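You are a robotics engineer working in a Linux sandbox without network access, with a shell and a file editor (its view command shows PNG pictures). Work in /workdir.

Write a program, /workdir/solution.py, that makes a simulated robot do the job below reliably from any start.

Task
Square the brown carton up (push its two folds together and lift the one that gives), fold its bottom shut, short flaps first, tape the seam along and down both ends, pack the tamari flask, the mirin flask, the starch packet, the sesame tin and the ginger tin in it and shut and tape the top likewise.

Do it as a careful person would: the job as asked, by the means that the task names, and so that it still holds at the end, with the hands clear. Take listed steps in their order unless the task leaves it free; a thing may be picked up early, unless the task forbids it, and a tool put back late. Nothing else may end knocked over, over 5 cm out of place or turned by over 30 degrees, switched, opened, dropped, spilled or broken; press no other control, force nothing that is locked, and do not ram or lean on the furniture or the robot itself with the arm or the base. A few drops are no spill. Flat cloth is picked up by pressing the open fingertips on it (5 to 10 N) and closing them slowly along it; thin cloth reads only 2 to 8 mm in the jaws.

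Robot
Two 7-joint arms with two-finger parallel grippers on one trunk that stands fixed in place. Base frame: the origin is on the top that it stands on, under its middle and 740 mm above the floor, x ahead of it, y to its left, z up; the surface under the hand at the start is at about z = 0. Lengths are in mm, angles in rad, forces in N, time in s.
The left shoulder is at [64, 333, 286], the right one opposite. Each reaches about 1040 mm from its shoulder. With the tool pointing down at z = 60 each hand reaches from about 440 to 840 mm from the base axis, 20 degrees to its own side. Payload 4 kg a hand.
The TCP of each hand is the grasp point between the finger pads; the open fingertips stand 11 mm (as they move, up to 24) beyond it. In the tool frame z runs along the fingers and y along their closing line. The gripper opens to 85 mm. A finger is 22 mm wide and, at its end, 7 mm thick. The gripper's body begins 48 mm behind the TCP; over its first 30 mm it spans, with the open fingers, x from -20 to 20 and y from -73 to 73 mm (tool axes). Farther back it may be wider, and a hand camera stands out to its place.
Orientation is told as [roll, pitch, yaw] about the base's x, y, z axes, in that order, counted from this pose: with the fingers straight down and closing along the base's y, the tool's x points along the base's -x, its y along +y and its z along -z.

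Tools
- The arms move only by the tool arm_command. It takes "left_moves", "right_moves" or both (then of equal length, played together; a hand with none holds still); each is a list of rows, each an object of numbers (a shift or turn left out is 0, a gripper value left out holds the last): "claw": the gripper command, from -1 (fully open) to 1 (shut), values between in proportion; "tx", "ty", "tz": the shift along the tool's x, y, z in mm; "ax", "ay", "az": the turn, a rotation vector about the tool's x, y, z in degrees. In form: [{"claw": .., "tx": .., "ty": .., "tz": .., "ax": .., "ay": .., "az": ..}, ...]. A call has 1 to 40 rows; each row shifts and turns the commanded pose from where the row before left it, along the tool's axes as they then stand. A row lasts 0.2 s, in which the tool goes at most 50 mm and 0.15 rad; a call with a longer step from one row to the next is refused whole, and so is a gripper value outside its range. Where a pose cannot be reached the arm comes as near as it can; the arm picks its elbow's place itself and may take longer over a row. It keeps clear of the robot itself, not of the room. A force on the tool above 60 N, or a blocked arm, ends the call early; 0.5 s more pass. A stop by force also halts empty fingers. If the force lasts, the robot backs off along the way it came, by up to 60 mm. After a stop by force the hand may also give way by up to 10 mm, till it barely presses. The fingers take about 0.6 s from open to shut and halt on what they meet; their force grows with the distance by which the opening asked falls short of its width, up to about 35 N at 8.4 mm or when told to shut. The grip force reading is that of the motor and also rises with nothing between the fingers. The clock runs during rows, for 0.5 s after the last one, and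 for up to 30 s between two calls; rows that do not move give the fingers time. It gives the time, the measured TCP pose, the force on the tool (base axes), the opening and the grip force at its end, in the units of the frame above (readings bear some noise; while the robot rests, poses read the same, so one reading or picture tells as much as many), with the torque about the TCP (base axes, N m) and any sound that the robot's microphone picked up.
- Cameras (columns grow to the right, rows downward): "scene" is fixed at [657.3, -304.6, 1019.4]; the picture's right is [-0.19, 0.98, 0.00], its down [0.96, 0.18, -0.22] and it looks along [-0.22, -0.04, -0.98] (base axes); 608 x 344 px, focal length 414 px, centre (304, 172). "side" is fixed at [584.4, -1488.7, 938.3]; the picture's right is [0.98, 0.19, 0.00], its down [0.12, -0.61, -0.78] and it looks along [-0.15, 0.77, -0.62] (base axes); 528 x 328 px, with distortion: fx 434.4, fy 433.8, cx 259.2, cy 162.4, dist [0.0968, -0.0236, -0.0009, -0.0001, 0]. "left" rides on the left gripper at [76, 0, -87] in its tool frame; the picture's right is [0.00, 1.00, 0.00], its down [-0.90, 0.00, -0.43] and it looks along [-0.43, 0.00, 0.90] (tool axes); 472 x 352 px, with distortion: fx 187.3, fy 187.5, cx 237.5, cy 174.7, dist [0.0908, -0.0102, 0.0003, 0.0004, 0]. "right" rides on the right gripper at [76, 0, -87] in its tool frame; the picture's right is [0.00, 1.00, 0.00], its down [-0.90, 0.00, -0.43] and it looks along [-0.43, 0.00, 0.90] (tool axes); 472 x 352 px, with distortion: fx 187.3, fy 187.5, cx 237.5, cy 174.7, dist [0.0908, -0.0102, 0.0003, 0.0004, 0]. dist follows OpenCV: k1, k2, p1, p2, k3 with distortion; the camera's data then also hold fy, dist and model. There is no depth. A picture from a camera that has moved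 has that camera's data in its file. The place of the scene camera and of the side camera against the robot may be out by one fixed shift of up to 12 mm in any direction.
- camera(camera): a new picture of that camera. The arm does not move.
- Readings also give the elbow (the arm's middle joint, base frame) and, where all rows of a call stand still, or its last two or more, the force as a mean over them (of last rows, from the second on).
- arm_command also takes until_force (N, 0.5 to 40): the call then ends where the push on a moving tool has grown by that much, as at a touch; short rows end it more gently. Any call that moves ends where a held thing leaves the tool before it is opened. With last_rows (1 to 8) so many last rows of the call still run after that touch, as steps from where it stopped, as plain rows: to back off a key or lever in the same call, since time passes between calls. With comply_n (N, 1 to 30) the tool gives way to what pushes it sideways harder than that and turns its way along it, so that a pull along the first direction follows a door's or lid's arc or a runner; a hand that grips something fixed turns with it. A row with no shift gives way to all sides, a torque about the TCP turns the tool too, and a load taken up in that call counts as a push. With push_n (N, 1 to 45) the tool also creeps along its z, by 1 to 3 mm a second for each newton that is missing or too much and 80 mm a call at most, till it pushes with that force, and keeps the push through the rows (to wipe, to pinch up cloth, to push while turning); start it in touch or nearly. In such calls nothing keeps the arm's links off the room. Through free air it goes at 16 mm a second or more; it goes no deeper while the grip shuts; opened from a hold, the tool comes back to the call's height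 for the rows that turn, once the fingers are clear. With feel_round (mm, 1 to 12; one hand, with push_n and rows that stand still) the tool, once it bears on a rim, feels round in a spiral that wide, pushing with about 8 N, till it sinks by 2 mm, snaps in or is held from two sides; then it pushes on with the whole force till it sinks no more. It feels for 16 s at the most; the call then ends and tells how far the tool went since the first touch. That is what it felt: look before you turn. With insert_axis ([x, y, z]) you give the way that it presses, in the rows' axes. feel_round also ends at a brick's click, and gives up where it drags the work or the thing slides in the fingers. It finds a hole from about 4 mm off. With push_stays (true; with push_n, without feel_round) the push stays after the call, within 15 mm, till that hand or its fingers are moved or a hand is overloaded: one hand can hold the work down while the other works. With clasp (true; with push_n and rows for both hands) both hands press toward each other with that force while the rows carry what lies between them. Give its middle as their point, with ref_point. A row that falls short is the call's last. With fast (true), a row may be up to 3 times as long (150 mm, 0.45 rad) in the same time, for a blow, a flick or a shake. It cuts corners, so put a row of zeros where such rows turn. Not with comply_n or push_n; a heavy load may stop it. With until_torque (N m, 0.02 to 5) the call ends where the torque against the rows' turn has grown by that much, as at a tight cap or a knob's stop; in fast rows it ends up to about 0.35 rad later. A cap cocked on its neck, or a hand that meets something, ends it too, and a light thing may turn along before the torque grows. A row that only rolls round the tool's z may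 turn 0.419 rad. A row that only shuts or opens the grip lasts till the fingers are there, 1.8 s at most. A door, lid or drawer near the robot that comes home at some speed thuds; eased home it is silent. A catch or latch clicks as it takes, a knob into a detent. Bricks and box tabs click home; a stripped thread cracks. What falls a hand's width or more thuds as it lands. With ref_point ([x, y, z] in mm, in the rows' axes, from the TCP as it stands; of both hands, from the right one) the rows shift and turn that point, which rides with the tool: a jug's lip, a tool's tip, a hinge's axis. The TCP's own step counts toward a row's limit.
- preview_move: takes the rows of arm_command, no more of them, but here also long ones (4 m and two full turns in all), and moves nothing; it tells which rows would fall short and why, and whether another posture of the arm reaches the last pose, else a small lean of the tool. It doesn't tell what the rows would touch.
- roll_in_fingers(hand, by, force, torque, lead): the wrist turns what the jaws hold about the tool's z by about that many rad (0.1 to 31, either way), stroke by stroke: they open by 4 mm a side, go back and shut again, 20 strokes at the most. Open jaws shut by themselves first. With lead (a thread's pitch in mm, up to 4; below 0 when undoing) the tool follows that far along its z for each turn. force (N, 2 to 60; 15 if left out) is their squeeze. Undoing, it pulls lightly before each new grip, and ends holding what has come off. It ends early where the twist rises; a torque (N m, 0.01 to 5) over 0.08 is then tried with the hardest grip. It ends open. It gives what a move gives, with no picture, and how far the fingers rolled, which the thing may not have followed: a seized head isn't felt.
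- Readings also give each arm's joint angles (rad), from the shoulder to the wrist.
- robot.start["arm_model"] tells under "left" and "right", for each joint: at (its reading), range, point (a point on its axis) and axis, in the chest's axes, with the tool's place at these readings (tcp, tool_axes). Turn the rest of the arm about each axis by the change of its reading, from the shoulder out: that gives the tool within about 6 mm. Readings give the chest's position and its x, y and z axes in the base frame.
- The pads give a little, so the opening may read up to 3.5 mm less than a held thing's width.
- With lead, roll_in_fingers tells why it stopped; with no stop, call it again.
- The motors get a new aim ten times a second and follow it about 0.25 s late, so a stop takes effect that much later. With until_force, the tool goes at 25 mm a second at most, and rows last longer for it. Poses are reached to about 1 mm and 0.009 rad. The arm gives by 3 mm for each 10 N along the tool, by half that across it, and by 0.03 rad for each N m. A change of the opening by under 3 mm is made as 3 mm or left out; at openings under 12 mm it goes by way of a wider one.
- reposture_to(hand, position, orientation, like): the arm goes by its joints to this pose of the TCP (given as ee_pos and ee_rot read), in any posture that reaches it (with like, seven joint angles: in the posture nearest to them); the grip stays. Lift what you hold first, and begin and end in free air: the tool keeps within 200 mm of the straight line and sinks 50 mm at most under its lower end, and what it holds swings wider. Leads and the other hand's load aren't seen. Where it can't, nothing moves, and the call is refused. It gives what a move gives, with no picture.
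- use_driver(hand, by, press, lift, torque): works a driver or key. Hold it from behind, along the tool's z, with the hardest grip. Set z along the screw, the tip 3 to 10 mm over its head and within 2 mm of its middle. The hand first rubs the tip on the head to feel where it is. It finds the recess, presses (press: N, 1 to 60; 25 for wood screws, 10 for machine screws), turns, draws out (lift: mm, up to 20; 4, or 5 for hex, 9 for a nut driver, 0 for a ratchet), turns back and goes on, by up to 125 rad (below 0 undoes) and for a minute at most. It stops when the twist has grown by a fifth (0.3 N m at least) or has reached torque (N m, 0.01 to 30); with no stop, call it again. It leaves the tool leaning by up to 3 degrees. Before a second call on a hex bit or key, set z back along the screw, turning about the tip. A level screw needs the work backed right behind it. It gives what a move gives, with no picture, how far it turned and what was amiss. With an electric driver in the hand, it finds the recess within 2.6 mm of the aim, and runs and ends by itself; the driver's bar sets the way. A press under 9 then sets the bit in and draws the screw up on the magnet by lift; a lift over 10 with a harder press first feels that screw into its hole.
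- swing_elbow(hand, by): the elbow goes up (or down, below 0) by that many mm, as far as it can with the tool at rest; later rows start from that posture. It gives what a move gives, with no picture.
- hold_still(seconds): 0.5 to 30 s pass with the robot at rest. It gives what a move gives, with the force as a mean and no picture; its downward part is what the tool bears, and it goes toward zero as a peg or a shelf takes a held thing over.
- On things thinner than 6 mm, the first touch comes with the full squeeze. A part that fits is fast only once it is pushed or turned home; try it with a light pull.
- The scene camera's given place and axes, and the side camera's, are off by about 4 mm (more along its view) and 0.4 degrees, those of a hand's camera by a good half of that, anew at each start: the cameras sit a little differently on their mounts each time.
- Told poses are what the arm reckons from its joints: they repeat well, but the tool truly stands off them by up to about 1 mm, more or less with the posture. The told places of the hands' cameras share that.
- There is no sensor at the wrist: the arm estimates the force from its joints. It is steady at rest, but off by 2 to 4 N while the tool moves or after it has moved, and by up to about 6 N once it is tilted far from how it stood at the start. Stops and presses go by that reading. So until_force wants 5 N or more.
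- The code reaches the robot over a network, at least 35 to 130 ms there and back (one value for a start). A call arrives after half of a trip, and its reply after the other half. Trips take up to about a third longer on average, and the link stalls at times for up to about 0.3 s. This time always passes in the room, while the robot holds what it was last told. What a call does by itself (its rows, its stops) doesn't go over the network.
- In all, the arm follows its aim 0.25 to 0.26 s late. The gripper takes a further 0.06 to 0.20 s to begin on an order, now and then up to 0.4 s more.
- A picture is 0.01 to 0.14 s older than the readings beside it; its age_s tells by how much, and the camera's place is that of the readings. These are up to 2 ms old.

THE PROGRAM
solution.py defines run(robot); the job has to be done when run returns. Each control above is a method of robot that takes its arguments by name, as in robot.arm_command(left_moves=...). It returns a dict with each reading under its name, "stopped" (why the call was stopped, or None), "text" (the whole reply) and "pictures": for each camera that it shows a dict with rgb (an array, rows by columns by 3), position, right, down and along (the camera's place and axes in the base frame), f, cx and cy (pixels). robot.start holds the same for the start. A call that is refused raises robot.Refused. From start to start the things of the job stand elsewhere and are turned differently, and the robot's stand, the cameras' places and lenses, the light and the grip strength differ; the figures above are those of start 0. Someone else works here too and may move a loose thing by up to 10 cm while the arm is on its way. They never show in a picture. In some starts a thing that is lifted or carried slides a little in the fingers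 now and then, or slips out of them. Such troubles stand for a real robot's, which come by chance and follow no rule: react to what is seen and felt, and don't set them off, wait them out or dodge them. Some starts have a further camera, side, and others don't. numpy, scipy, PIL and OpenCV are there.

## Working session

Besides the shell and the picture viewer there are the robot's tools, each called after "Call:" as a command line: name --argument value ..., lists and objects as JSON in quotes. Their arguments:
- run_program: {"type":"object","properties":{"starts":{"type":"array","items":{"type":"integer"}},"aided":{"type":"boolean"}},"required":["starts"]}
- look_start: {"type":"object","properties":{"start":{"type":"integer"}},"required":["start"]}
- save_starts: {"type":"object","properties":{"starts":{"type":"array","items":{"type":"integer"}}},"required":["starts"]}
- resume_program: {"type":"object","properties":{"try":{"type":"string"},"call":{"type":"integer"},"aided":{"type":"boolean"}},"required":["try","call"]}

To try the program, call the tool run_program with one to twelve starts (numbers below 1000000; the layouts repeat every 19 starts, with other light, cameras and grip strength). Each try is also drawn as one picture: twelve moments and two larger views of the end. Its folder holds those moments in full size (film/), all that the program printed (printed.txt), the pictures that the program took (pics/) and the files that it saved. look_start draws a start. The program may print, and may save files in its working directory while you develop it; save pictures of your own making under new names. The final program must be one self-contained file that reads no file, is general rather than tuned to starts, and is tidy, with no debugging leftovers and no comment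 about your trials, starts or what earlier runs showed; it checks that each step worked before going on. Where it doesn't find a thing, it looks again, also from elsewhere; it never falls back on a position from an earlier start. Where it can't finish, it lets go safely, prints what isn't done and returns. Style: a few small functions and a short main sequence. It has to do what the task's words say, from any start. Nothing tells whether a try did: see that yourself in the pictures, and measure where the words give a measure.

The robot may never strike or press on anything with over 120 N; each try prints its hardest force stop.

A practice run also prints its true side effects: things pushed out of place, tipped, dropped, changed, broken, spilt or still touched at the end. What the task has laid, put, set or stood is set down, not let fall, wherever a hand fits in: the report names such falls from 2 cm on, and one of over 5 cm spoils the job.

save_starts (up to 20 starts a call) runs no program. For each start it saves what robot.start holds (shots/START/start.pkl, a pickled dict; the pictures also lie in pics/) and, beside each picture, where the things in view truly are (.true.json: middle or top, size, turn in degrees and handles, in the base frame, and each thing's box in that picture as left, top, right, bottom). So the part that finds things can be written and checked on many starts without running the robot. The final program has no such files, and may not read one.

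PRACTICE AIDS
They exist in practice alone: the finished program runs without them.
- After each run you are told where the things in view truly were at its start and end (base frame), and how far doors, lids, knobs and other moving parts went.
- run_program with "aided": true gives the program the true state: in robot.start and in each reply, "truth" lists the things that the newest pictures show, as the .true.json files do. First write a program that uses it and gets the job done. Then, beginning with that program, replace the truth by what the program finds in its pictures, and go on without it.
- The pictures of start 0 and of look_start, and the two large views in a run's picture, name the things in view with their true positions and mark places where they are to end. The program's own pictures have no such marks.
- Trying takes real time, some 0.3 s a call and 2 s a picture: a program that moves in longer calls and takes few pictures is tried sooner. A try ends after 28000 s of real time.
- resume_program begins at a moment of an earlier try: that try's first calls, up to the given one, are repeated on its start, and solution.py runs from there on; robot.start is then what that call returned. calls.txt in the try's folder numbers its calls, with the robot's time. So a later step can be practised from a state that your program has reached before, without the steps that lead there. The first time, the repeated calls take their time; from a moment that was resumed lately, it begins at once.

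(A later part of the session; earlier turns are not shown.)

Call:
run_program --starts '[400,401,402,403,404,405,406,407,408,409]'

```text
start 400: the program ran to its end; ended at 1005 s after 409 calls; force stops 0; side effects: none; picture: runs/100_start400/film.png
truly, at the start (base frame, mm): brown carton middle [427.0, -583.0, 2.0], turned -30.0 degrees; tamari flask middle [279.0, -423.0, 17.0], turned 156.0 degrees; brown carton inside top [406.0, -619.0, 74.0], turned -30.0 degrees; mirin flask middle [372.0, -335.0, 17.0], turned 154.0 degrees; starch packet middle [532.0, -375.0, 18.0], turned -147.0 degrees; sesame tin middle [458.0, -278.0, 19.0], turned -152.0 degrees; ginger tin middle [243.0, -510.0, 20.0], turned 68.0 degrees; brown carton left top flap middle [442.0, -499.0, 8.0], turned to 0.0 degrees (shut 90.0, open 0.0); brown carton left wall middle [402.0, -568.0, 8.0], turned to 2.0 degrees (shut 90.0, open 0.0); brown carton front top flap middle [470.0, -511.0, 2.0], turned to 0.0 degrees (shut 90.0, open 0.0); brown carton left bottom flap middle [361.0, -636.0, 8.0], turned to 0.0 degrees (shut 90.0, open 0.0); brown carton front bottom flap middle [385.0, -655.0, 2.0], turned to 0.0 degrees (shut 90.0, open 0.0); brown carton back top flap middle [591.0, -582.0, 11.0], turned to 0.0 degrees (shut 90.0, open 0.0); brown carton back wall middle [548.0, -654.0, 11.0], turned to 178.0 degrees (shut 90.0, open 0.0); brown carton right top flap middle [615.0, -600.0, 4.0], turned to -0.0 degrees (shut 90.0, open 0.0); carton leaflet middle [691.0, -279.0, 133.0], turned -49.0 degrees
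truly, at the end (base frame, mm): brown carton middle [258.0, 5.0, 50.0], turned 39.0 degrees; tamari flask middle [371.0, 1.0, 24.0], turned -50.0 degrees; brown carton inside top [303.0, -50.0, 8.0], turned 39.0 degrees; mirin flask middle [333.0, -32.0, 24.0], turned -50.0 degrees; starch packet middle [255.0, -103.0, 25.0], turned -51.0 degrees; sesame tin middle [272.0, -27.0, 24.0], turned -112.0 degrees; ginger tin middle [217.0, -549.0, 20.0], turned -161.0 degrees; brown carton front top flap middle [240.0, 27.0, 120.0], turned to -52.9 degrees (shut 90.0, open 0.0); brown carton right top flap middle [383.0, 15.0, 130.0], turned to -0.7 degrees (shut 90.0, open 0.0); brown carton left top flap middle [225.0, -114.0, 130.0], turned to 0.1 degrees (shut 90.0, open 0.0)
truly, parts that move: brown carton left top flap turns from 90 (shut) to 0 (open) degrees: 0 at the start, -0.7 to 0.1 on the way, 0.1 at the end; brown carton left wall turns from 90 (shut) to 0 (open) degrees: 2 at the start, 2 to 134.8 on the way, 89 at the end; brown carton front top flap turns from 90 (shut) to 0 (open) degrees: 0 at the start, -52.9 to 6.1 on the way, -52.9 at the end; brown carton left bottom flap turns from 90 (shut) to 0 (open) degrees: 0 at the start, 0 to 131 on the way, 89.9 at the end; brown carton front bottom flap turns from 90 (shut) to 0 (open) degrees: 0 at the start, -2.6 to 90.4 on the way, 90.2 at the end; brown carton back top flap turns from 90 (shut) to 0 (open) degrees: 0 at the start, -55.9 to 2.3 on the way, -50 at the end; brown carton back wall turns from 90 (shut) to 0 (open) degrees: 178 at the start, 45.2 to 178 on the way, 91 at the end; brown carton right top flap turns from 90 (shut) to 0 (open) degrees: -0 at the start, -0.7 to 1 on the way,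 -0.7 at the end
Trying again: stopped (right hand): the held thing left the tool; the commanded pose is now the measured one.
Trying again: stopped (right hand): the held thing left the tool; the commanded pose is now the measured one.
Trying again: cannot find the ginger tin.
Trying again: cannot find the ginger tin.
Stopped: cannot find the ginger tin. Not done: packing it, shutting and taping its top, putting the tape gun back.

start 401: the program ran to its end; ended at 1067 s after 411 calls; force stops 0; side effects: none; picture: runs/100_start401/film.png
truly, at the start (base frame, mm): brown carton middle [477.0, -697.0, 2.0], turned -41.0 degrees; tamari flask middle [335.0, -547.0, 17.0], turned -66.0 degrees; brown carton inside top [450.0, -728.0, 74.0], turned -41.0 degrees; mirin flask middle [315.0, -410.0, 17.0], turned 115.0 degrees; starch packet middle [429.0, -491.0, 18.0], turned 138.0 degrees; sesame tin middle [404.0, -359.0, 19.0], turned 169.0 degrees; ginger tin middle [549.0, -486.0, 20.0], turned 151.0 degrees; brown carton left top flap middle [507.0, -616.0, 8.0], turned to 0.0 degrees (shut 90.0, open 0.0); brown carton left wall middle [455.0, -677.0, 8.0], turned to 2.0 degrees (shut 90.0, open 0.0); brown carton front top flap middle [532.0, -633.0, 2.0], turned to 0.0 degrees (shut 90.0, open 0.0); brown carton left bottom flap middle [402.0, -737.0, 8.0], turned to 0.0 degrees (shut 90.0, open 0.0); brown carton front bottom flap middle [422.0, -760.0, 2.0], turned to 0.0 degrees (shut 90.0, open 0.0); brown carton back top flap middle [638.0, -725.0, 11.0], turned to 0.0 degrees (shut 90.0, open 0.0); brown carton back wall middle [583.0, -788.0, 11.0], turned to 178.0 degrees (shut 90.0, open 0.0); brown carton back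 bottom flap middle [528.0, -852.0, 11.0], turned to 0.0 degrees (shut 90.0, open 0.0); brown carton right wall middle [606.0, -808.0, 4.0], turned to 2.0 degrees (shut 90.0, open 0.0)
truly, at the end (base frame, mm): brown carton middle [208.0, -56.0, 50.0], turned 74.0 degrees; tamari flask middle [306.0, 4.0, 24.0], turned 164.0 degrees; mirin flask middle [291.0, -44.0, 24.0], turned -15.0 degrees; starch packet middle [271.0, -139.0, 25.0], turned -16.0 degrees; sesame tin middle [238.0, -74.0, 24.0], turned -109.0 degrees; ginger tin middle [313.0, -94.0, 25.0], turned -100.0 degrees; red tape gun middle [820.0, -753.0, 29.0], turned 51.0 degrees; brown carton right top flap middle [297.0, -11.0, 94.0], turned to 90.0 degrees (shut 90.0, open 0.0); brown carton front top flap middle [242.0, -66.0, 98.0], turned to 90.3 degrees (shut 90.0, open 0.0); skewer brace middle [1033.0, -872.0, 7.0], turned 15.0 degrees; brown carton back top flap middle [312.0, -83.0, 98.0], turned to 90.3 degrees (shut 90.0, open 0.0); chicken chunk middle [962.0, -940.0, 20.0], turned -163.0 degrees; brown carton right wall middle [306.0, 23.0, 50.0], turned to 88.4 degrees (shut 90.0, open 0.0); chicken chunk middle [911.0, -991.0, 20.0], turned 135.0 degrees; brown carton left top flap middle [258.0, -138.0, 94.0], turned to 90.0 degrees (shut 90.0, open 0.0); brown carton back wall middle [347.0, -93.0, 50.0], turned to 91.6 degrees (shut 90.0, open 0.0)
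truly, parts that move: brown carton left top flap turns from 90 (shut) to 0 (open) degrees: 0 at the start, -0.7 to 130.3 on the way, 90 at the end; brown carton left wall turns from 90 (shut) to 0 (open) degrees: 2 at the start, 2 to 134.8 on the way, 88.4 at the end; brown carton front top flap turns from 90 (shut) to 0 (open) degrees: 0 at the start, -52.5 to 91.2 on the way, 90.3 at the end; brown carton left bottom flap turns from 90 (shut) to 0 (open) degrees: 0 at the start, 0 to 131 on the way, 89.7 at the end; brown carton front bottom flap turns from 90 (shut) to 0 (open) degrees: 0 at the start, -2.6 to 90.4 on the way, 90 at the end; brown carton back top flap turns from 90 (shut) to 0 (open) degrees: 0 at the start, -55.9 to 90.3 on the way, 90.3 at the end; brown carton back wall turns from 90 (shut) to 0 (open) degrees: 178 at the start, 45.2 to 178 on the way, 91.6 at the end; brown carton back bottom flap turns from 90 (shut) to 0 (open) degrees: 0 at the start, -60.2 to 90.4 on the way, 90 at the end
The carton is packed and taped shut.

start 402: the program ran to its end; ended at 1063 s after 414 calls; force stops 0; side effects: none; picture: runs/100_start402/film.png
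truly, at the start (base frame, mm): brown carton middle [422.0, -502.0, 2.0], turned -53.0 degrees; tamari flask middle [211.0, -491.0, 17.0], turned -105.0 degrees; brown carton inside top [389.0, -527.0, 74.0], turned -53.0 degrees; mirin flask middle [281.0, -375.0, 17.0], turned -45.0 degrees; starch packet middle [331.0, -287.0, 18.0], turned 30.0 degrees; sesame tin middle [398.0, -211.0, 19.0], turned -22.0 degrees; ginger tin middle [503.0, -323.0, 20.0], turned -163.0 degrees; brown carton back wall middle [506.0, -614.0, 11.0], turned to 178.0 degrees (shut 90.0, open 0.0); brown carton back bottom flap middle [439.0, -664.0, 11.0], turned to 0.0 degrees (shut 90.0, open 0.0); brown carton right wall middle [524.0, -639.0, 4.0], turned to 2.0 degrees (shut 90.0, open 0.0); brown carton right bottom flap middle [460.0, -686.0, 4.0], turned to -0.0 degrees (shut 90.0, open 0.0); brown carton back top flap middle [573.0, -564.0, 11.0], turned to 0.0 degrees (shut 90.0, open 0.0); brown carton front bottom flap middle [355.0, -552.0, 2.0], turned to 0.0 degrees (shut 90.0, open 0.0); brown carton left wall middle [404.0, -478.0, 8.0], turned to 2.0 degrees (shut 90.0, open 0.0); brown carton right top flap middle [588.0, -591.0, 4.0], turned to -0.0 degrees (shut 90.0, open 0.0); brown carton left bottom flap middle [340.0, -526.0, 8.0], turned to 0.0 degrees (shut 90.0, open 0.0)
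truly, at the end (base frame, mm): brown carton middle [209.0, -55.0, 50.0], turned 75.0 degrees; tamari flask middle [304.0, 6.0, 24.0], turned 165.0 degrees; brown carton inside top [279.0, -74.0, 8.0], turned 75.0 degrees; mirin flask middle [293.0, -42.0, 24.0], turned 166.0 degrees; starch packet middle [271.0, -138.0, 25.0], turned 166.0 degrees; sesame tin middle [243.0, -74.0, 24.0], turned 46.0 degrees; ginger tin middle [312.0, -93.0, 25.0], turned -71.0 degrees; red tape gun middle [699.0, -664.0, 29.0], turned 45.0 degrees; brown carton right top flap middle [296.0, -10.0, 94.0], turned to 90.0 degrees (shut 90.0, open 0.0); chicken chunk middle [856.0, -834.0, 20.0], turned -163.0 degrees; skewer brace middle [927.0, -766.0, 7.0], turned 15.0 degrees; brown carton front top flap middle [244.0, -65.0, 98.0], turned to 90.3 degrees (shut 90.0, open 0.0); brown carton back top flap middle [314.0, -83.0, 98.0], turned to 90.3 degrees (shut 90.0, open 0.0); chicken chunk middle [805.0, -885.0, 20.0], turned 135.0 degrees; brown carton right wall middle [306.0, 25.0, 50.0], turned to 89.5 degrees (shut 90.0, open 0.0); brown carton left top flap middle [261.0, -137.0, 94.0], turned to 90.0 degrees (shut 90.0, open 0.0)
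truly, parts that move: brown carton back wall turns from 90 (shut) to 0 (open) degrees: 178 at the start, 45.3 to 178 on the way, 90.5 at the end; brown carton back bottom flap turns from 90 (shut) to 0 (open) degrees: 0 at the start, -60.2 to 90.3 on the way, 90 at the end; brown carton right wall turns from 90 (shut) to 0 (open) degrees: 2 at the start, 2 to 134.7 on the way, 89.5 at the end; brown carton right bottom flap turns from 90 (shut) to 0 (open) degrees: -0 at the start, -0 to 129.5 on the way, 89.7 at the end; brown carton back top flap turns from 90 (shut) to 0 (open) degrees: 0 at the start, -55.7 to 90.3 on the way, 90.3 at the end; brown carton front bottom flap turns from 90 (shut) to 0 (open) degrees: 0 at the start, -2.8 to 90.4 on the way, 90 at the end; brown carton left wall turns from 90 (shut) to 0 (open) degrees: 2 at the start, 2 to 134.7 on the way, 89.5 at the end; brown carton right top flap turns from 90 (shut) to 0 (open) degrees: -0 at the start, -0.7 to 131 on the way, 90 at the end
Trying again: the fingers met something on the way to the starch packet.
The carton is packed and taped shut.

start 403: the program ran to its end; ended at 1058 s after 411 calls; force stops 0; side effects: none; picture: runs/100_start403/film.png
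truly, at the start (base frame, mm): brown carton middle [454.0, -555.0, 2.0], turned -73.0 degrees; tamari flask middle [310.0, -435.0, 17.0], turned 111.0 degrees; brown carton inside top [414.0, -567.0, 74.0], turned -73.0 degrees; mirin flask middle [536.0, -387.0, 17.0], turned 154.0 degrees; starch packet middle [414.0, -185.0, 18.0], turned -86.0 degrees; sesame tin middle [356.0, -309.0, 19.0], turned -48.0 degrees; ginger tin middle [440.0, -330.0, 20.0], turned -47.0 degrees; brown carton left wall middle [445.0, -526.0, 8.0], turned to 2.0 degrees (shut 90.0, open 0.0); brown carton left bottom flap middle [369.0, -549.0, 8.0], turned to 0.0 degrees (shut 90.0, open 0.0); brown carton left top flap middle [522.0, -503.0, 8.0], turned to 0.0 degrees (shut 90.0, open 0.0); brown carton front bottom flap middle [374.0, -579.0, 2.0], turned to 0.0 degrees (shut 90.0, open 0.0); brown carton front top flap middle [534.0, -531.0, 2.0], turned to 0.0 degrees (shut 90.0, open 0.0); brown carton back wall middle [494.0, -689.0, 11.0], turned to 178.0 degrees (shut 90.0, open 0.0); brown carton back bottom flap middle [414.0, -713.0, 11.0], turned to 0.0 degrees (shut 90.0, open 0.0); brown carton back top flap middle [574.0, -665.0, 11.0], turned to 0.0 degrees (shut 90.0, open 0.0); brown carton right wall middle [503.0, -718.0, 4.0], turned to 2.0 degrees (shut 90.0, open 0.0)
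truly, at the end (base frame, mm): brown carton middle [209.0, -57.0, 50.0], turned 75.0 degrees; tamari flask middle [304.0, 5.0, 24.0], turned -15.0 degrees; mirin flask middle [290.0, -43.0, 24.0], turned -14.0 degrees; starch packet middle [270.0, -143.0, 25.0], turned 165.0 degrees; sesame tin middle [242.0, -74.0, 23.0], turned 12.0 degrees; ginger tin middle [309.0, -93.0, 24.0], turned 15.0 degrees; red tape gun middle [748.0, -699.0, 29.0], turned 46.0 degrees; brown carton right top flap middle [295.0, -11.0, 94.0], turned to 90.0 degrees (shut 90.0, open 0.0); chicken chunk middle [891.0, -870.0, 20.0], turned -163.0 degrees; skewer brace middle [963.0, -802.0, 7.0], turned 15.0 degrees; brown carton front top flap middle [243.0, -66.0, 98.0], turned to 90.3 degrees (shut 90.0, open 0.0); brown carton back top flap middle [313.0, -84.0, 98.0], turned to 90.3 degrees (shut 90.0, open 0.0); carton leaflet middle [830.0, -379.0, 133.0], turned -46.0 degrees; chicken chunk middle [840.0, -921.0, 20.0], turned 135.0 degrees; brown carton right wall middle [304.0, 24.0, 50.0], turned to 90.1 degrees (shut 90.0, open 0.0); brown carton left top flap middle [262.0, -139.0, 94.0], turned to 90.0 degrees (shut 90.0, open 0.0)
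truly, parts that move: brown carton left wall turns from 90 (shut) to 0 (open) degrees: 2 at the start, 2 to 133.8 on the way, 90.1 at the end; brown carton left bottom flap turns from 90 (shut) to 0 (open) degrees: 0 at the start, 0 to 130.9 on the way, 89.7 at the end; brown carton left top flap turns from 90 (shut) to 0 (open) degrees: 0 at the start, -0.5 to 128.9 on the way, 90 at the end; brown carton front bottom flap turns from 90 (shut) to 0 (open) degrees: 0 at the start, -2.7 to 90.4 on the way, 90 at the end; brown carton front top flap turns from 90 (shut) to 0 (open) degrees: 0 at the start, -55 to 90.9 on the way, 90.3 at the end; brown carton back wall turns from 90 (shut) to 0 (open) degrees: 178 at the start, 46.2 to 178 on the way, 89.9 at the end; brown carton back bottom flap turns from 90 (shut) to 0 (open) degrees: 0 at the start, -62.9 to 90.3 on the way, 90 at the end; brown carton back top flap turns from 90 (shut) to 0 (open) degrees: 0 at the start, -52.4 to 90.3 on the way, 90.3 at the end
The carton is packed and taped shut.

start 404: the program ran to its end; ended at 1074 s after 411 calls; force stops 0; side effects: none; picture: runs/100_start404/film.png
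truly, at the start (base frame, mm): brown carton middle [439.0, -558.0, 2.0], turned -45.0 degrees; tamari flask middle [261.0, -511.0, 17.0], turned -32.0 degrees; brown carton inside top [409.0, -588.0, 74.0], turned -45.0 degrees; mirin flask middle [419.0, -318.0, 17.0], turned -132.0 degrees; starch packet middle [351.0, -393.0, 18.0], turned 141.0 degrees; sesame tin middle [409.0, -222.0, 19.0], turned -140.0 degrees; ginger tin middle [354.0, -294.0, 20.0], turned 160.0 degrees; brown carton left top flap middle [474.0, -480.0, 8.0], turned to 0.0 degrees (shut 90.0, open 0.0); brown carton front top flap middle [498.0, -499.0, 2.0], turned to 0.0 degrees (shut 90.0, open 0.0); brown carton left wall middle [418.0, -537.0, 8.0], turned to 2.0 degrees (shut 90.0, open 0.0); brown carton left bottom flap middle [361.0, -593.0, 8.0], turned to 0.0 degrees (shut 90.0, open 0.0); brown carton back top flap middle [597.0, -598.0, 11.0], turned to 0.0 degrees (shut 90.0, open 0.0); brown carton front bottom flap middle [380.0, -617.0, 2.0], turned to 0.0 degrees (shut 90.0, open 0.0); brown carton back wall middle [538.0, -657.0, 11.0], turned to 178.0 degrees (shut 90.0, open 0.0); brown carton right top flap middle [616.0, -622.0, 4.0], turned to -0.0 degrees (shut 90.0, open 0.0); brown carton right wall middle [559.0, -678.0, 4.0], turned to 2.0 degrees (shut 90.0, open 0.0)
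truly, at the end (base frame, mm): brown carton middle [208.0, -58.0, 50.0], turned 75.0 degrees; tamari flask middle [306.0, 2.0, 24.0], turned 165.0 degrees; brown carton inside top [277.0, -77.0, 8.0], turned 75.0 degrees; mirin flask middle [291.0, -46.0, 24.0], turned -15.0 degrees; starch packet middle [269.0, -143.0, 25.0], turned -14.0 degrees; sesame tin middle [239.0, -76.0, 24.0], turned -75.0 degrees; ginger tin middle [311.0, -95.0, 25.0], turned -132.0 degrees; red tape gun middle [712.0, -774.0, 29.0], turned 45.0 degrees; chicken chunk middle [891.0, -870.0, 20.0], turned -163.0 degrees; chicken chunk middle [840.0, -921.0, 20.0], turned 135.0 degrees; brown carton right top flap middle [296.0, -12.0, 94.0], turned to 90.0 degrees (shut 90.0, open 0.0); skewer brace middle [963.0, -802.0, 7.0], turned 15.0 degrees; brown carton front top flap middle [242.0, -67.0, 98.0], turned to 90.3 degrees (shut 90.0, open 0.0); brown carton back top flap middle [313.0, -84.0, 98.0], turned to 90.3 degrees (shut 90.0, open 0.0); chicken chunk middle [942.0, -921.0, 20.0], turned -116.0 degrees; brown carton right wall middle [305.0, 22.0, 50.0], turned to 88.9 degrees (shut 90.0, open 0.0)
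truly, parts that move: brown carton left top flap turns from 90 (shut) to 0 (open) degrees: 0 at the start, -0.7 to 130.8 on the way, 90 at the end; brown carton front top flap turns from 90 (shut) to 0 (open) degrees: 0 at the start, -52.8 to 90.4 on the way, 90.3 at the end; brown carton left wall turns from 90 (shut) to 0 (open) degrees: 2 at the start, 2 to 134.5 on the way, 88.9 at the end; brown carton left bottom flap turns from 90 (shut) to 0 (open) degrees: 0 at the start, 0 to 129.7 on the way, 89.7 at the end; brown carton back top flap turns from 90 (shut) to 0 (open) degrees: 0 at the start, -56.5 to 90.3 on the way, 90.3 at the end; brown carton front bottom flap turns from 90 (shut) to 0 (open) degrees: 0 at the start, -2.8 to 90.4 on the way, 90 at the end; brown carton back wall turns from 90 (shut) to 0 (open) degrees: 178 at the start, 45.5 to 178 on the way, 91.1 at the end; brown carton right top flap turns from 90 (shut) to 0 (open) degrees: -0 at the start, -0.3 to 130.6 on the way, 90 at the end
The carton is packed and taped shut.

start 405: the program ran to its end; ended at 1066 s after 399 calls; force stops 0; side effects: none; picture: runs/100_start405/film.png
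truly, at the start (base frame, mm): brown carton middle [472.0, -557.0, 2.0], turned 41.0 degrees; tamari flask middle [251.0, -516.0, 17.0], turned -25.0 degrees; brown carton inside top [500.0, -589.0, 74.0], turned 41.0 degrees; mirin flask middle [324.0, -426.0, 17.0], turned 67.0 degrees; starch packet middle [461.0, -280.0, 18.0], turned -63.0 degrees; sesame tin middle [282.0, -327.0, 19.0], turned -79.0 degrees; ginger tin middle [411.0, -368.0, 20.0], turned 96.0 degrees; brown carton left wall middle [450.0, -577.0, 8.0], turned to 2.0 degrees (shut 90.0, open 0.0); brown carton left bottom flap middle [502.0, -637.0, 8.0], turned to 0.0 degrees (shut 90.0, open 0.0); brown carton left top flap middle [397.0, -516.0, 8.0], turned to 0.0 degrees (shut 90.0, open 0.0); brown carton front bottom flap middle [528.0, -620.0, 2.0], turned to 0.0 degrees (shut 90.0, open 0.0); brown carton front top flap middle [417.0, -494.0, 2.0], turned to 0.0 degrees (shut 90.0, open 0.0); brown carton back wall middle [578.0, -465.0, 11.0], turned to 178.0 degrees (shut 90.0, open 0.0); brown carton back bottom flap middle [633.0, -528.0, 11.0], turned to 0.0 degrees (shut 90.0, open 0.0); brown carton back top flap middle [523.0, -402.0, 11.0], turned to 0.0 degrees (shut 90.0, open 0.0); brown carton right top flap middle [548.0, -385.0, 4.0], turned to -0.0 degrees (shut 90.0, open 0.0)
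truly, at the end (base frame, mm): brown carton middle [210.0, -57.0, 50.0], turned 75.0 degrees; tamari flask middle [306.0, 4.0, 24.0], turned 165.0 degrees; brown carton inside top [279.0, -75.0, 8.0], turned 75.0 degrees; mirin flask middle [295.0, -46.0, 24.0], turned 165.0 degrees; sesame tin middle [244.0, -74.0, 23.0], turned -33.0 degrees; ginger tin middle [318.0, -94.0, 24.0], turned 163.0 degrees; red tape gun middle [724.0, -679.0, 29.0], turned 35.0 degrees; brown carton right top flap middle [296.0, -11.0, 94.0], turned to 90.0 degrees (shut 90.0, open 0.0); brown carton front top flap middle [244.0, -66.0, 98.0], turned to 90.3 degrees (shut 90.0, open 0.0); brown carton back top flap middle [314.0, -85.0, 98.0], turned to 90.3 degrees (shut 90.0, open 0.0); chicken chunk middle [891.0, -870.0, 20.0], turned -163.0 degrees; skewer brace middle [963.0, -802.0, 7.0], turned 15.0 degrees; brown carton right wall middle [305.0, 23.0, 50.0], turned to 90.2 degrees (shut 90.0, open 0.0); chicken chunk middle [840.0, -921.0, 20.0], turned 135.0 degrees; brown carton left top flap middle [263.0, -139.0, 94.0], turned to 90.0 degrees (shut 90.0, open 0.0); brown carton back wall middle [349.0, -94.0, 50.0], turned to 89.8 degrees (shut 90.0, open 0.0)
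truly, parts that move: brown carton left wall turns from 90 (shut) to 0 (open) degrees: 2 at the start, 2 to 134.8 on the way, 90.2 at the end; brown carton left bottom flap turns from 90 (shut) to 0 (open) degrees: 0 at the start, 0 to 131.2 on the way, 89.7 at the end; brown carton left top flap turns from 90 (shut) to 0 (open) degrees: 0 at the start, -0.3 to 129.3 on the way, 90 at the end; brown carton front bottom flap turns from 90 (shut) to 0 (open) degrees: 0 at the start, -2.7 to 91 on the way, 90 at the end; brown carton front top flap turns from 90 (shut) to 0 (open) degrees: 0 at the start, -52 to 91.5 on the way, 90.3 at the end; brown carton back wall turns from 90 (shut) to 0 (open) degrees: 178 at the start, 45.2 to 178 on the way, 89.8 at the end; brown carton back bottom flap turns from 90 (shut) to 0 (open) degrees: 0 at the start, -59.7 to 90.3 on the way, 90 at the end; brown carton back top flap turns from 90 (shut) to 0 (open) degrees: 0 at the start, -52.3 to 90.3 on the way, 90.3 at the end
The carton is packed and taped shut.

start 406: the program ran to its end; ended at 1076 s after 412 calls; force stops 0; side effects: none; picture: runs/100_start406/film.png
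truly, at the start (base frame, mm): tamari flask middle [227.0, -487.0, 17.0], turned -42.0 degrees; brown carton inside top [409.0, -588.0, 74.0], turned -45.0 degrees; mirin flask middle [280.0, -434.0, 17.0], turned -49.0 degrees; starch packet middle [335.0, -376.0, 18.0], turned -40.0 degrees; sesame tin middle [484.0, -279.0, 19.0], turned 156.0 degrees; ginger tin middle [515.0, -415.0, 20.0], turned 119.0 degrees; brown carton left wall middle [418.0, -537.0, 8.0], turned to 2.0 degrees (shut 90.0, open 0.0); brown carton left top flap middle [474.0, -480.0, 8.0], turned to 0.0 degrees (shut 90.0, open 0.0); brown carton front top flap middle [498.0, -499.0, 2.0], turned to 0.0 degrees (shut 90.0, open 0.0); brown carton left bottom flap middle [361.0, -593.0, 8.0], turned to 0.0 degrees (shut 90.0, open 0.0); brown carton front bottom flap middle [380.0, -617.0, 2.0], turned to 0.0 degrees (shut 90.0, open 0.0); brown carton back wall middle [538.0, -657.0, 11.0], turned to 178.0 degrees (shut 90.0, open 0.0); brown carton back top flap middle [597.0, -598.0, 11.0], turned to 0.0 degrees (shut 90.0, open 0.0); brown carton back bottom flap middle [479.0, -716.0, 11.0], turned to 0.0 degrees (shut 90.0, open 0.0); brown carton right wall middle [559.0, -678.0, 4.0], turned to 2.0 degrees (shut 90.0, open 0.0); brown carton right top flap middle [616.0, -622.0, 4.0], turned to -0.0 degrees (shut 90.0, open 0.0)
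truly, at the end (base frame, mm): brown carton middle [209.0, -57.0, 50.0], turned 75.0 degrees; tamari flask middle [303.0, 1.0, 24.0], turned 166.0 degrees; brown carton inside top [279.0, -76.0, 8.0], turned 75.0 degrees; mirin flask middle [291.0, -49.0, 23.0], turned 167.0 degrees; starch packet middle [272.0, -139.0, 25.0], turned 165.0 degrees; sesame tin middle [240.0, -75.0, 24.0], turned -134.0 degrees; ginger tin middle [311.0, -94.0, 25.0], turned -157.0 degrees; red tape gun middle [713.0, -774.0, 29.0], turned 45.0 degrees; chicken chunk middle [891.0, -870.0, 20.0], turned -163.0 degrees; chicken chunk middle [840.0, -921.0, 20.0], turned 135.0 degrees; brown carton right top flap middle [297.0, -11.0, 94.0], turned to 90.0 degrees (shut 90.0, open 0.0); skewer brace middle [963.0, -802.0, 7.0], turned 15.0 degrees; brown carton front top flap middle [244.0, -67.0, 98.0], turned to 90.3 degrees (shut 90.0, open 0.0); brown carton back top flap middle [314.0, -83.0, 98.0], turned to 90.3 degrees (shut 90.0, open 0.0); chicken chunk middle [942.0, -921.0, 20.0], turned -116.0 degrees; brown carton right wall middle [306.0, 23.0, 50.0], turned to 88.9 degrees (shut 90.0, open 0.0)
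truly, parts that move: brown carton left wall turns from 90 (shut) to 0 (open) degrees: 2 at the start, 2 to 134.7 on the way, 88.9 at the end; brown carton left top flap turns from 90 (shut) to 0 (open) degrees: 0 at the start, -1.3 to 129.5 on the way, 90 at the end; brown carton front top flap turns from 90 (shut) to 0 (open) degrees: 0 at the start, -52.2 to 90.4 on the way, 90.3 at the end; brown carton left bottom flap turns from 90 (shut) to 0 (open) degrees: 0 at the start, 0 to 129.7 on the way, 89.7 at the end; brown carton front bottom flap turns from 90 (shut) to 0 (open) degrees: 0 at the start, -3 to 90.4 on the way, 90 at the end; brown carton back wall turns from 90 (shut) to 0 (open) degrees: 178 at the start, 45.3 to 178 on the way, 91.1 at the end; brown carton back top flap turns from 90 (shut) to 0 (open) degrees: 0 at the start, -55.4 to 90.3 on the way, 90.3 at the end; brown carton back bottom flap turns from 90 (shut) to 0 (open) degrees: 0 at the start, -60.1 to 90.3 on the way, 90 at the end
The carton is packed and taped shut.

start 407: the program ran to its end; ended at 1086 s after 410 calls; force stops 0; side effects: none; picture: runs/100_start407/film.png
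truly, at the start (base frame, mm): brown carton middle [502.0, -675.0, 2.0], turned -30.0 degrees; tamari flask middle [284.0, -583.0, 17.0], turned -38.0 degrees; brown carton inside top [481.0, -711.0, 74.0], turned -30.0 degrees; mirin flask middle [356.0, -509.0, 17.0], turned -49.0 degrees; starch packet middle [494.0, -444.0, 18.0], turned -51.0 degrees; sesame tin middle [406.0, -402.0, 19.0], turned -31.0 degrees; ginger tin middle [508.0, -352.0, 20.0], turned -151.0 degrees; brown carton left top flap middle [515.0, -590.0, 8.0], turned to 0.0 degrees (shut 90.0, open 0.0); brown carton front top flap middle [543.0, -602.0, 2.0], turned to 0.0 degrees (shut 90.0, open 0.0); brown carton left wall middle [476.0, -660.0, 8.0], turned to 2.0 degrees (shut 90.0, open 0.0); brown carton left bottom flap middle [436.0, -729.0, 8.0], turned to 0.0 degrees (shut 90.0, open 0.0); brown carton front bottom flap middle [460.0, -748.0, 2.0], turned to 0.0 degrees (shut 90.0, open 0.0); brown carton back top flap middle [665.0, -671.0, 11.0], turned to 0.0 degrees (shut 90.0, open 0.0); brown carton back wall middle [624.0, -744.0, 11.0], turned to 178.0 degrees (shut 90.0, open 0.0)
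truly, at the end (base frame, mm): brown carton middle [207.0, -57.0, 50.0], turned 75.0 degrees; tamari flask middle [303.0, 4.0, 24.0], turned 165.0 degrees; brown carton inside top [277.0, -75.0, 8.0], turned 75.0 degrees; mirin flask middle [295.0, -44.0, 24.0], turned 165.0 degrees; starch packet middle [271.0, -140.0, 25.0], turned 165.0 degrees; sesame tin middle [238.0, -76.0, 24.0], turned 47.0 degrees; ginger tin middle [312.0, -93.0, 24.0], turned -76.0 degrees; red tape gun middle [774.0, -808.0, 29.0], turned 51.0 degrees; brown carton right top flap middle [294.0, -11.0, 94.0], turned to 90.0 degrees (shut 90.0, open 0.0); chicken chunk middle [962.0, -940.0, 20.0], turned -163.0 degrees; chicken chunk middle [911.0, -991.0, 20.0], turned 135.0 degrees; brown carton front top flap middle [242.0, -66.0, 98.0], turned to 90.3 degrees (shut 90.0, open 0.0); brown carton back top flap middle [312.0, -84.0, 98.0], turned to 90.3 degrees (shut 90.0, open 0.0); skewer brace middle [1033.0, -872.0, 7.0], turned 15.0 degrees; brown carton right wall middle [303.0, 24.0, 50.0], turned to 89.6 degrees (shut 90.0, open 0.0); brown carton left top flap middle [260.0, -139.0, 94.0], turned to 90.0 degrees (shut 90.0, open 0.0)
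truly, parts that move: brown carton left top flap turns from 90 (shut) to 0 (open) degrees: 0 at the start, -0.7 to 129 on the way, 90 at the end; brown carton front top flap turns from 90 (shut) to 0 (open) degrees: 0 at the start, -52.7 to 91.1 on the way, 90.3 at the end; brown carton left wall turns from 90 (shut) to 0 (open) degrees: 2 at the start, 2 to 135 on the way, 89.6 at the end; brown carton left bottom flap turns from 90 (shut) to 0 (open) degrees: 0 at the start, 0 to 132.9 on the way, 89.7 at the end; brown carton front bottom flap turns from 90 (shut) to 0 (open) degrees: 0 at the start, -3.1 to 90.5 on the way, 90 at the end; brown carton back top flap turns from 90 (shut) to 0 (open) degrees: 0 at the start, -56.4 to 90.3 on the way, 90.3 at the end; brown carton back wall turns from 90 (shut) to 0 (open) degrees: 178 at the start, 45 to 178 on the way, 90.4 at the end; brown carton back bottom flap turns from 90 (shut) to 0 (open) degrees: 0 at the start, -59.2 to 90.3 on the way, 90 at the end
The carton is packed and taped shut.

start 408: the program ran to its end; ended at 1029 s after 398 calls; force stops 0; side effects: none; picture: runs/100_start408/film.png
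truly, at the start (base frame, mm): brown carton middle [467.0, -435.0, 2.0], turned -39.0 degrees; tamari flask middle [189.0, -460.0, 17.0], turned -4.0 degrees; brown carton inside top [440.0, -467.0, 74.0], turned -39.0 degrees; mirin flask middle [361.0, -193.0, 17.0], turned 130.0 degrees; starch packet middle [309.0, -357.0, 18.0], turned 25.0 degrees; sesame tin middle [455.0, -243.0, 19.0], turned -157.0 degrees; ginger tin middle [366.0, -292.0, 20.0], turned -138.0 degrees; brown carton back bottom flap middle [522.0, -588.0, 11.0], turned to 0.0 degrees (shut 90.0, open 0.0); brown carton front bottom flap middle [414.0, -500.0, 2.0], turned to 0.0 degrees (shut 90.0, open 0.0); brown carton back wall middle [575.0, -523.0, 11.0], turned to 178.0 degrees (shut 90.0, open 0.0); brown carton left bottom flap middle [393.0, -478.0, 8.0], turned to 0.0 degrees (shut 90.0, open 0.0); brown carton left wall middle [443.0, -416.0, 8.0], turned to 2.0 degrees (shut 90.0, open 0.0); red tape gun middle [639.0, -713.0, 29.0], turned 46.0 degrees; brown carton back top flap middle [628.0, -458.0, 11.0], turned to 0.0 degrees (shut 90.0, open 0.0); brown carton front top flap middle [519.0, -369.0, 2.0], turned to 0.0 degrees (shut 90.0, open 0.0); brown carton left top flap middle [494.0, -354.0, 8.0], turned to 0.0 degrees (shut 90.0, open 0.0)
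truly, at the end (base frame, mm): brown carton middle [207.0, -55.0, 50.0], turned 74.0 degrees; tamari flask middle [303.0, 6.0, 24.0], turned 165.0 degrees; brown carton inside top [276.0, -75.0, 8.0], turned 74.0 degrees; mirin flask middle [291.0, -42.0, 24.0], turned -16.0 degrees; starch packet middle [267.0, -141.0, 25.0], turned 168.0 degrees; sesame tin middle [240.0, -76.0, 24.0], turned -106.0 degrees; ginger tin middle [310.0, -93.0, 25.0], turned -77.0 degrees; red tape gun middle [643.0, -708.0, 29.0], turned 46.0 degrees; brown carton right top flap middle [296.0, -10.0, 94.0], turned to 90.0 degrees (shut 90.0, open 0.0); chicken chunk middle [856.0, -834.0, 20.0], turned -163.0 degrees; chicken chunk middle [805.0, -885.0, 20.0], turned 135.0 degrees; brown carton front top flap middle [241.0, -65.0, 98.0], turned to 90.3 degrees (shut 90.0, open 0.0); brown carton back top flap middle [312.0, -82.0, 98.0], turned to 90.3 degrees (shut 90.0, open 0.0); brown carton right wall middle [305.0, 24.0, 50.0], turned to 88.4 degrees (shut 90.0, open 0.0); skewer brace middle [927.0, -766.0, 7.0], turned 15.0 degrees; brown carton left top flap middle [257.0, -137.0, 94.0], turned to 90.0 degrees (shut 90.0, open 0.0)
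truly, parts that move: brown carton back bottom flap turns from 90 (shut) to 0 (open) degrees: 0 at the start, -60.3 to 90.3 on the way, 90 at the end; brown carton front bottom flap turns from 90 (shut) to 0 (open) degrees: 0 at the start, -2.8 to 90.4 on the way, 90 at the end; brown carton back wall turns from 90 (shut) to 0 (open) degrees: 178 at the start, 45.5 to 178 on the way, 91.6 at the end; brown carton left bottom flap turns from 90 (shut) to 0 (open) degrees: 0 at the start, 0 to 130.6 on the way, 89.7 at the end; brown carton left wall turns from 90 (shut) to 0 (open) degrees: 2 at the start, 2 to 134.5 on the way, 88.4 at the end; brown carton back top flap turns from 90 (shut) to 0 (open) degrees: 0 at the start, -56.7 to 90.3 on the way, 90.3 at the end; brown carton front top flap turns from 90 (shut) to 0 (open) degrees: 0 at the start, -52.6 to 90.4 on the way, 90.3 at the end; brown carton left top flap turns from 90 (shut) to 0 (open) degrees: 0 at the start, -0.7 to 129.9 on the way, 90 at the end
The carton is packed and taped shut.

start 409: the program ran to its end; ended at 1071 s after 410 calls; force stops 0; side effects: none; picture: runs/100_start409/film.png
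truly, at the start (base frame, mm): brown carton middle [509.0, -678.0, 2.0], turned -26.0 degrees; tamari flask middle [309.0, -577.0, 17.0], turned -56.0 degrees; brown carton inside top [491.0, -716.0, 74.0], turned -26.0 degrees; mirin flask middle [348.0, -518.0, 17.0], turned -56.0 degrees; starch packet middle [427.0, -421.0, 18.0], turned -163.0 degrees; sesame tin middle [391.0, -340.0, 19.0], turned 136.0 degrees; ginger tin middle [553.0, -364.0, 20.0], turned 65.0 degrees; brown carton left wall middle [482.0, -665.0, 8.0], turned to 2.0 degrees (shut 90.0, open 0.0); brown carton left top flap middle [517.0, -593.0, 8.0], turned to 0.0 degrees (shut 90.0, open 0.0); brown carton left bottom flap middle [448.0, -737.0, 8.0], turned to 0.0 degrees (shut 90.0, open 0.0); brown carton front top flap middle [546.0, -602.0, 2.0], turned to 0.0 degrees (shut 90.0, open 0.0); brown carton front bottom flap middle [473.0, -754.0, 2.0], turned to 0.0 degrees (shut 90.0, open 0.0); brown carton back wall middle [636.0, -738.0, 11.0], turned to 178.0 degrees (shut 90.0, open 0.0); brown carton back top flap middle [672.0, -663.0, 11.0], turned to 0.0 degrees (shut 90.0, open 0.0); brown carton back bottom flap middle [600.0, -814.0, 11.0], turned to 0.0 degrees (shut 90.0, open 0.0)
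truly, at the end (base frame, mm): brown carton middle [209.0, -56.0, 50.0], turned 75.0 degrees; tamari flask middle [309.0, 3.0, 24.0], turned 165.0 degrees; brown carton inside top [278.0, -75.0, 8.0], turned 75.0 degrees; mirin flask middle [294.0, -44.0, 24.0], turned 165.0 degrees; starch packet middle [270.0, -139.0, 25.0], turned -15.0 degrees; sesame tin middle [240.0, -76.0, 24.0], turned -137.0 degrees; ginger tin middle [313.0, -95.0, 25.0], turned 137.0 degrees; red tape gun middle [802.0, -801.0, 29.0], turned 52.0 degrees; brown carton right top flap middle [296.0, -11.0, 94.0], turned to 90.0 degrees (shut 90.0, open 0.0); chicken chunk middle [962.0, -940.0, 20.0], turned -163.0 degrees; chicken chunk middle [911.0, -991.0, 20.0], turned 135.0 degrees; skewer brace middle [1033.0, -872.0, 7.0], turned 15.0 degrees; brown carton front top flap middle [243.0, -66.0, 98.0], turned to 90.3 degrees (shut 90.0, open 0.0); brown carton back top flap middle [313.0, -84.0, 98.0], turned to 90.3 degrees (shut 90.0, open 0.0); brown carton right wall middle [305.0, 23.0, 50.0], turned to 89.7 degrees (shut 90.0, open 0.0); brown carton left top flap middle [260.0, -139.0, 94.0], turned to 90.0 degrees (shut 90.0, open 0.0)
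truly, parts that move: brown carton left wall turns from 90 (shut) to 0 (open) degrees: 2 at the start, 2 to 134.5 on the way, 89.7 at the end; brown carton left top flap turns from 90 (shut) to 0 (open) degrees: 0 at the start, -0.8 to 129.6 on the way, 90 at the end; brown carton left bottom flap turns from 90 (shut) to 0 (open) degrees: 0 at the start, 0 to 130.3 on the way, 89.7 at the end; brown carton front top flap turns from 90 (shut) to 0 (open) degrees: 0 at the start, -53.3 to 91.6 on the way, 90.3 at the end; brown carton front bottom flap turns from 90 (shut) to 0 (open) degrees: 0 at the start, -2.6 to 90.7 on the way, 90 at the end; brown carton back wall turns from 90 (shut) to 0 (open) degrees: 178 at the start, 45.5 to 178 on the way, 90.3 at the end; brown carton back top flap turns from 90 (shut) to 0 (open) degrees: 0 at the start, -57.3 to 90.3 on the way, 90.3 at the end; brown carton back bottom flap turns from 90 (shut) to 0 (open) degrees: 0 at the start, -59.4 to 90.3 on the way, 90 at the end
The carton is packed and taped shut.
```

```bash
cd /workdir; ls runs/100_start400; ls runs/100_start400/pics | tail -40; tail -90 runs/100_start400/calls.txt | cut -c1-150
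```

```text
calls.txt
film
film.png
pics
printed.txt
solution.py
413_right.json
413_right.png
415_right.json
415_right.png
417_right.json
417_right.png
420_right.json
420_right.png
422_right.json
422_right.png
424_right.json
424_right.png
426_right.json
426_right.png
431_left.json
431_left.png
432_right.json
432_right.png
435_right.json
435_right.png
440_right.json
440_right.png
442_right.json
442_right.png
444_right.json
444_right.png
446_right.json
446_right.png
448_right.json
448_right.png
450_right.json
450_right.png
452_right.json
452_right.png
454_right.json
454_right.png
456_right.json
456_right.png
458_right.json
458_right.png
320 800.1 s reposture_to
321 800.2 s camera
322 800.3 s camera
323 802.6 s reposture_to
324 812.9 s reposture_to
325 813.0 s camera
326 814.0 s arm_command
327 814.8 s arm_command
328 819.7 s reposture_to
329 819.8 s camera
330 822.3 s reposture_to
331 822.4 s camera
332 826.5 s reposture_to
333 826.6 s camera
334 830.5 s reposture_to
335 830.6 s camera
336 835.1 s reposture_to
337 835.3 s camera
338 838.4 s reposture_to
339 838.5 s camera
340 845.8 s reposture_to
341 845.9 s camera
342 848.2 s reposture_to
343 848.3 s camera
344 850.7 s reposture_to
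345 850.8 s camera
346 854.7 s reposture_to
347 854.8 s camera
348 861.6 s arm_command
349 872.2 s reposture_to
350 873.0 s arm_command
351 874.9 s reposture_to
352 875.2 s camera
353 875.3 s camera
354 877.5 s reposture_to
355 887.8 s reposture_to
356 887.9 s camera
357 888.8 s arm_command
358 889.6 s arm_command
359 894.6 s reposture_to
360 894.7 s camera
361 897.0 s reposture_to
362 897.1 s camera
363 901.2 s reposture_to
364 901.3 s camera
365 905.2 s reposture_to
366 905.3 s camera
367 910.0 s reposture_to
368 910.1 s camera
369 913.0 s reposture_to
370 913.2 s camera
371 920.7 s reposture_to
372 920.9 s camera
373 923.2 s reposture_to
374 923.3 s camera
375 925.7 s reposture_to
376 925.8 s camera
377 929.7 s reposture_to
378 929.8 s camera
379 936.7 s arm_command
380 947.3 s reposture_to
381 948.1 s arm_command
382 950.1 s reposture_to
383 950.2 s camera
384 950.4 s camera
385 952.6 s reposture_to
386 962.9 s reposture_to
387 963.0 s camera
388 963.9 s arm_command
389 964.7 s arm_command
390 969.6 s reposture_to
391 969.8 s camera
392 972.1 s reposture_to
393 972.2 s camera
394 976.4 s reposture_to
395 976.5 s camera
396 980.3 s reposture_to
397 980.5 s camera
398 985.0 s reposture_to
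399 985.2 s camera
400 988.1 s reposture_to
401 988.3 s camera
402 995.6 s reposture_to
403 995.8 s camera
404 998.1 s reposture_to
405 998.2 s camera
406 1000.6 s reposture_to
407 1000.7 s camera
408 1004.6 s reposture_to
409 1004.7 s camera
```

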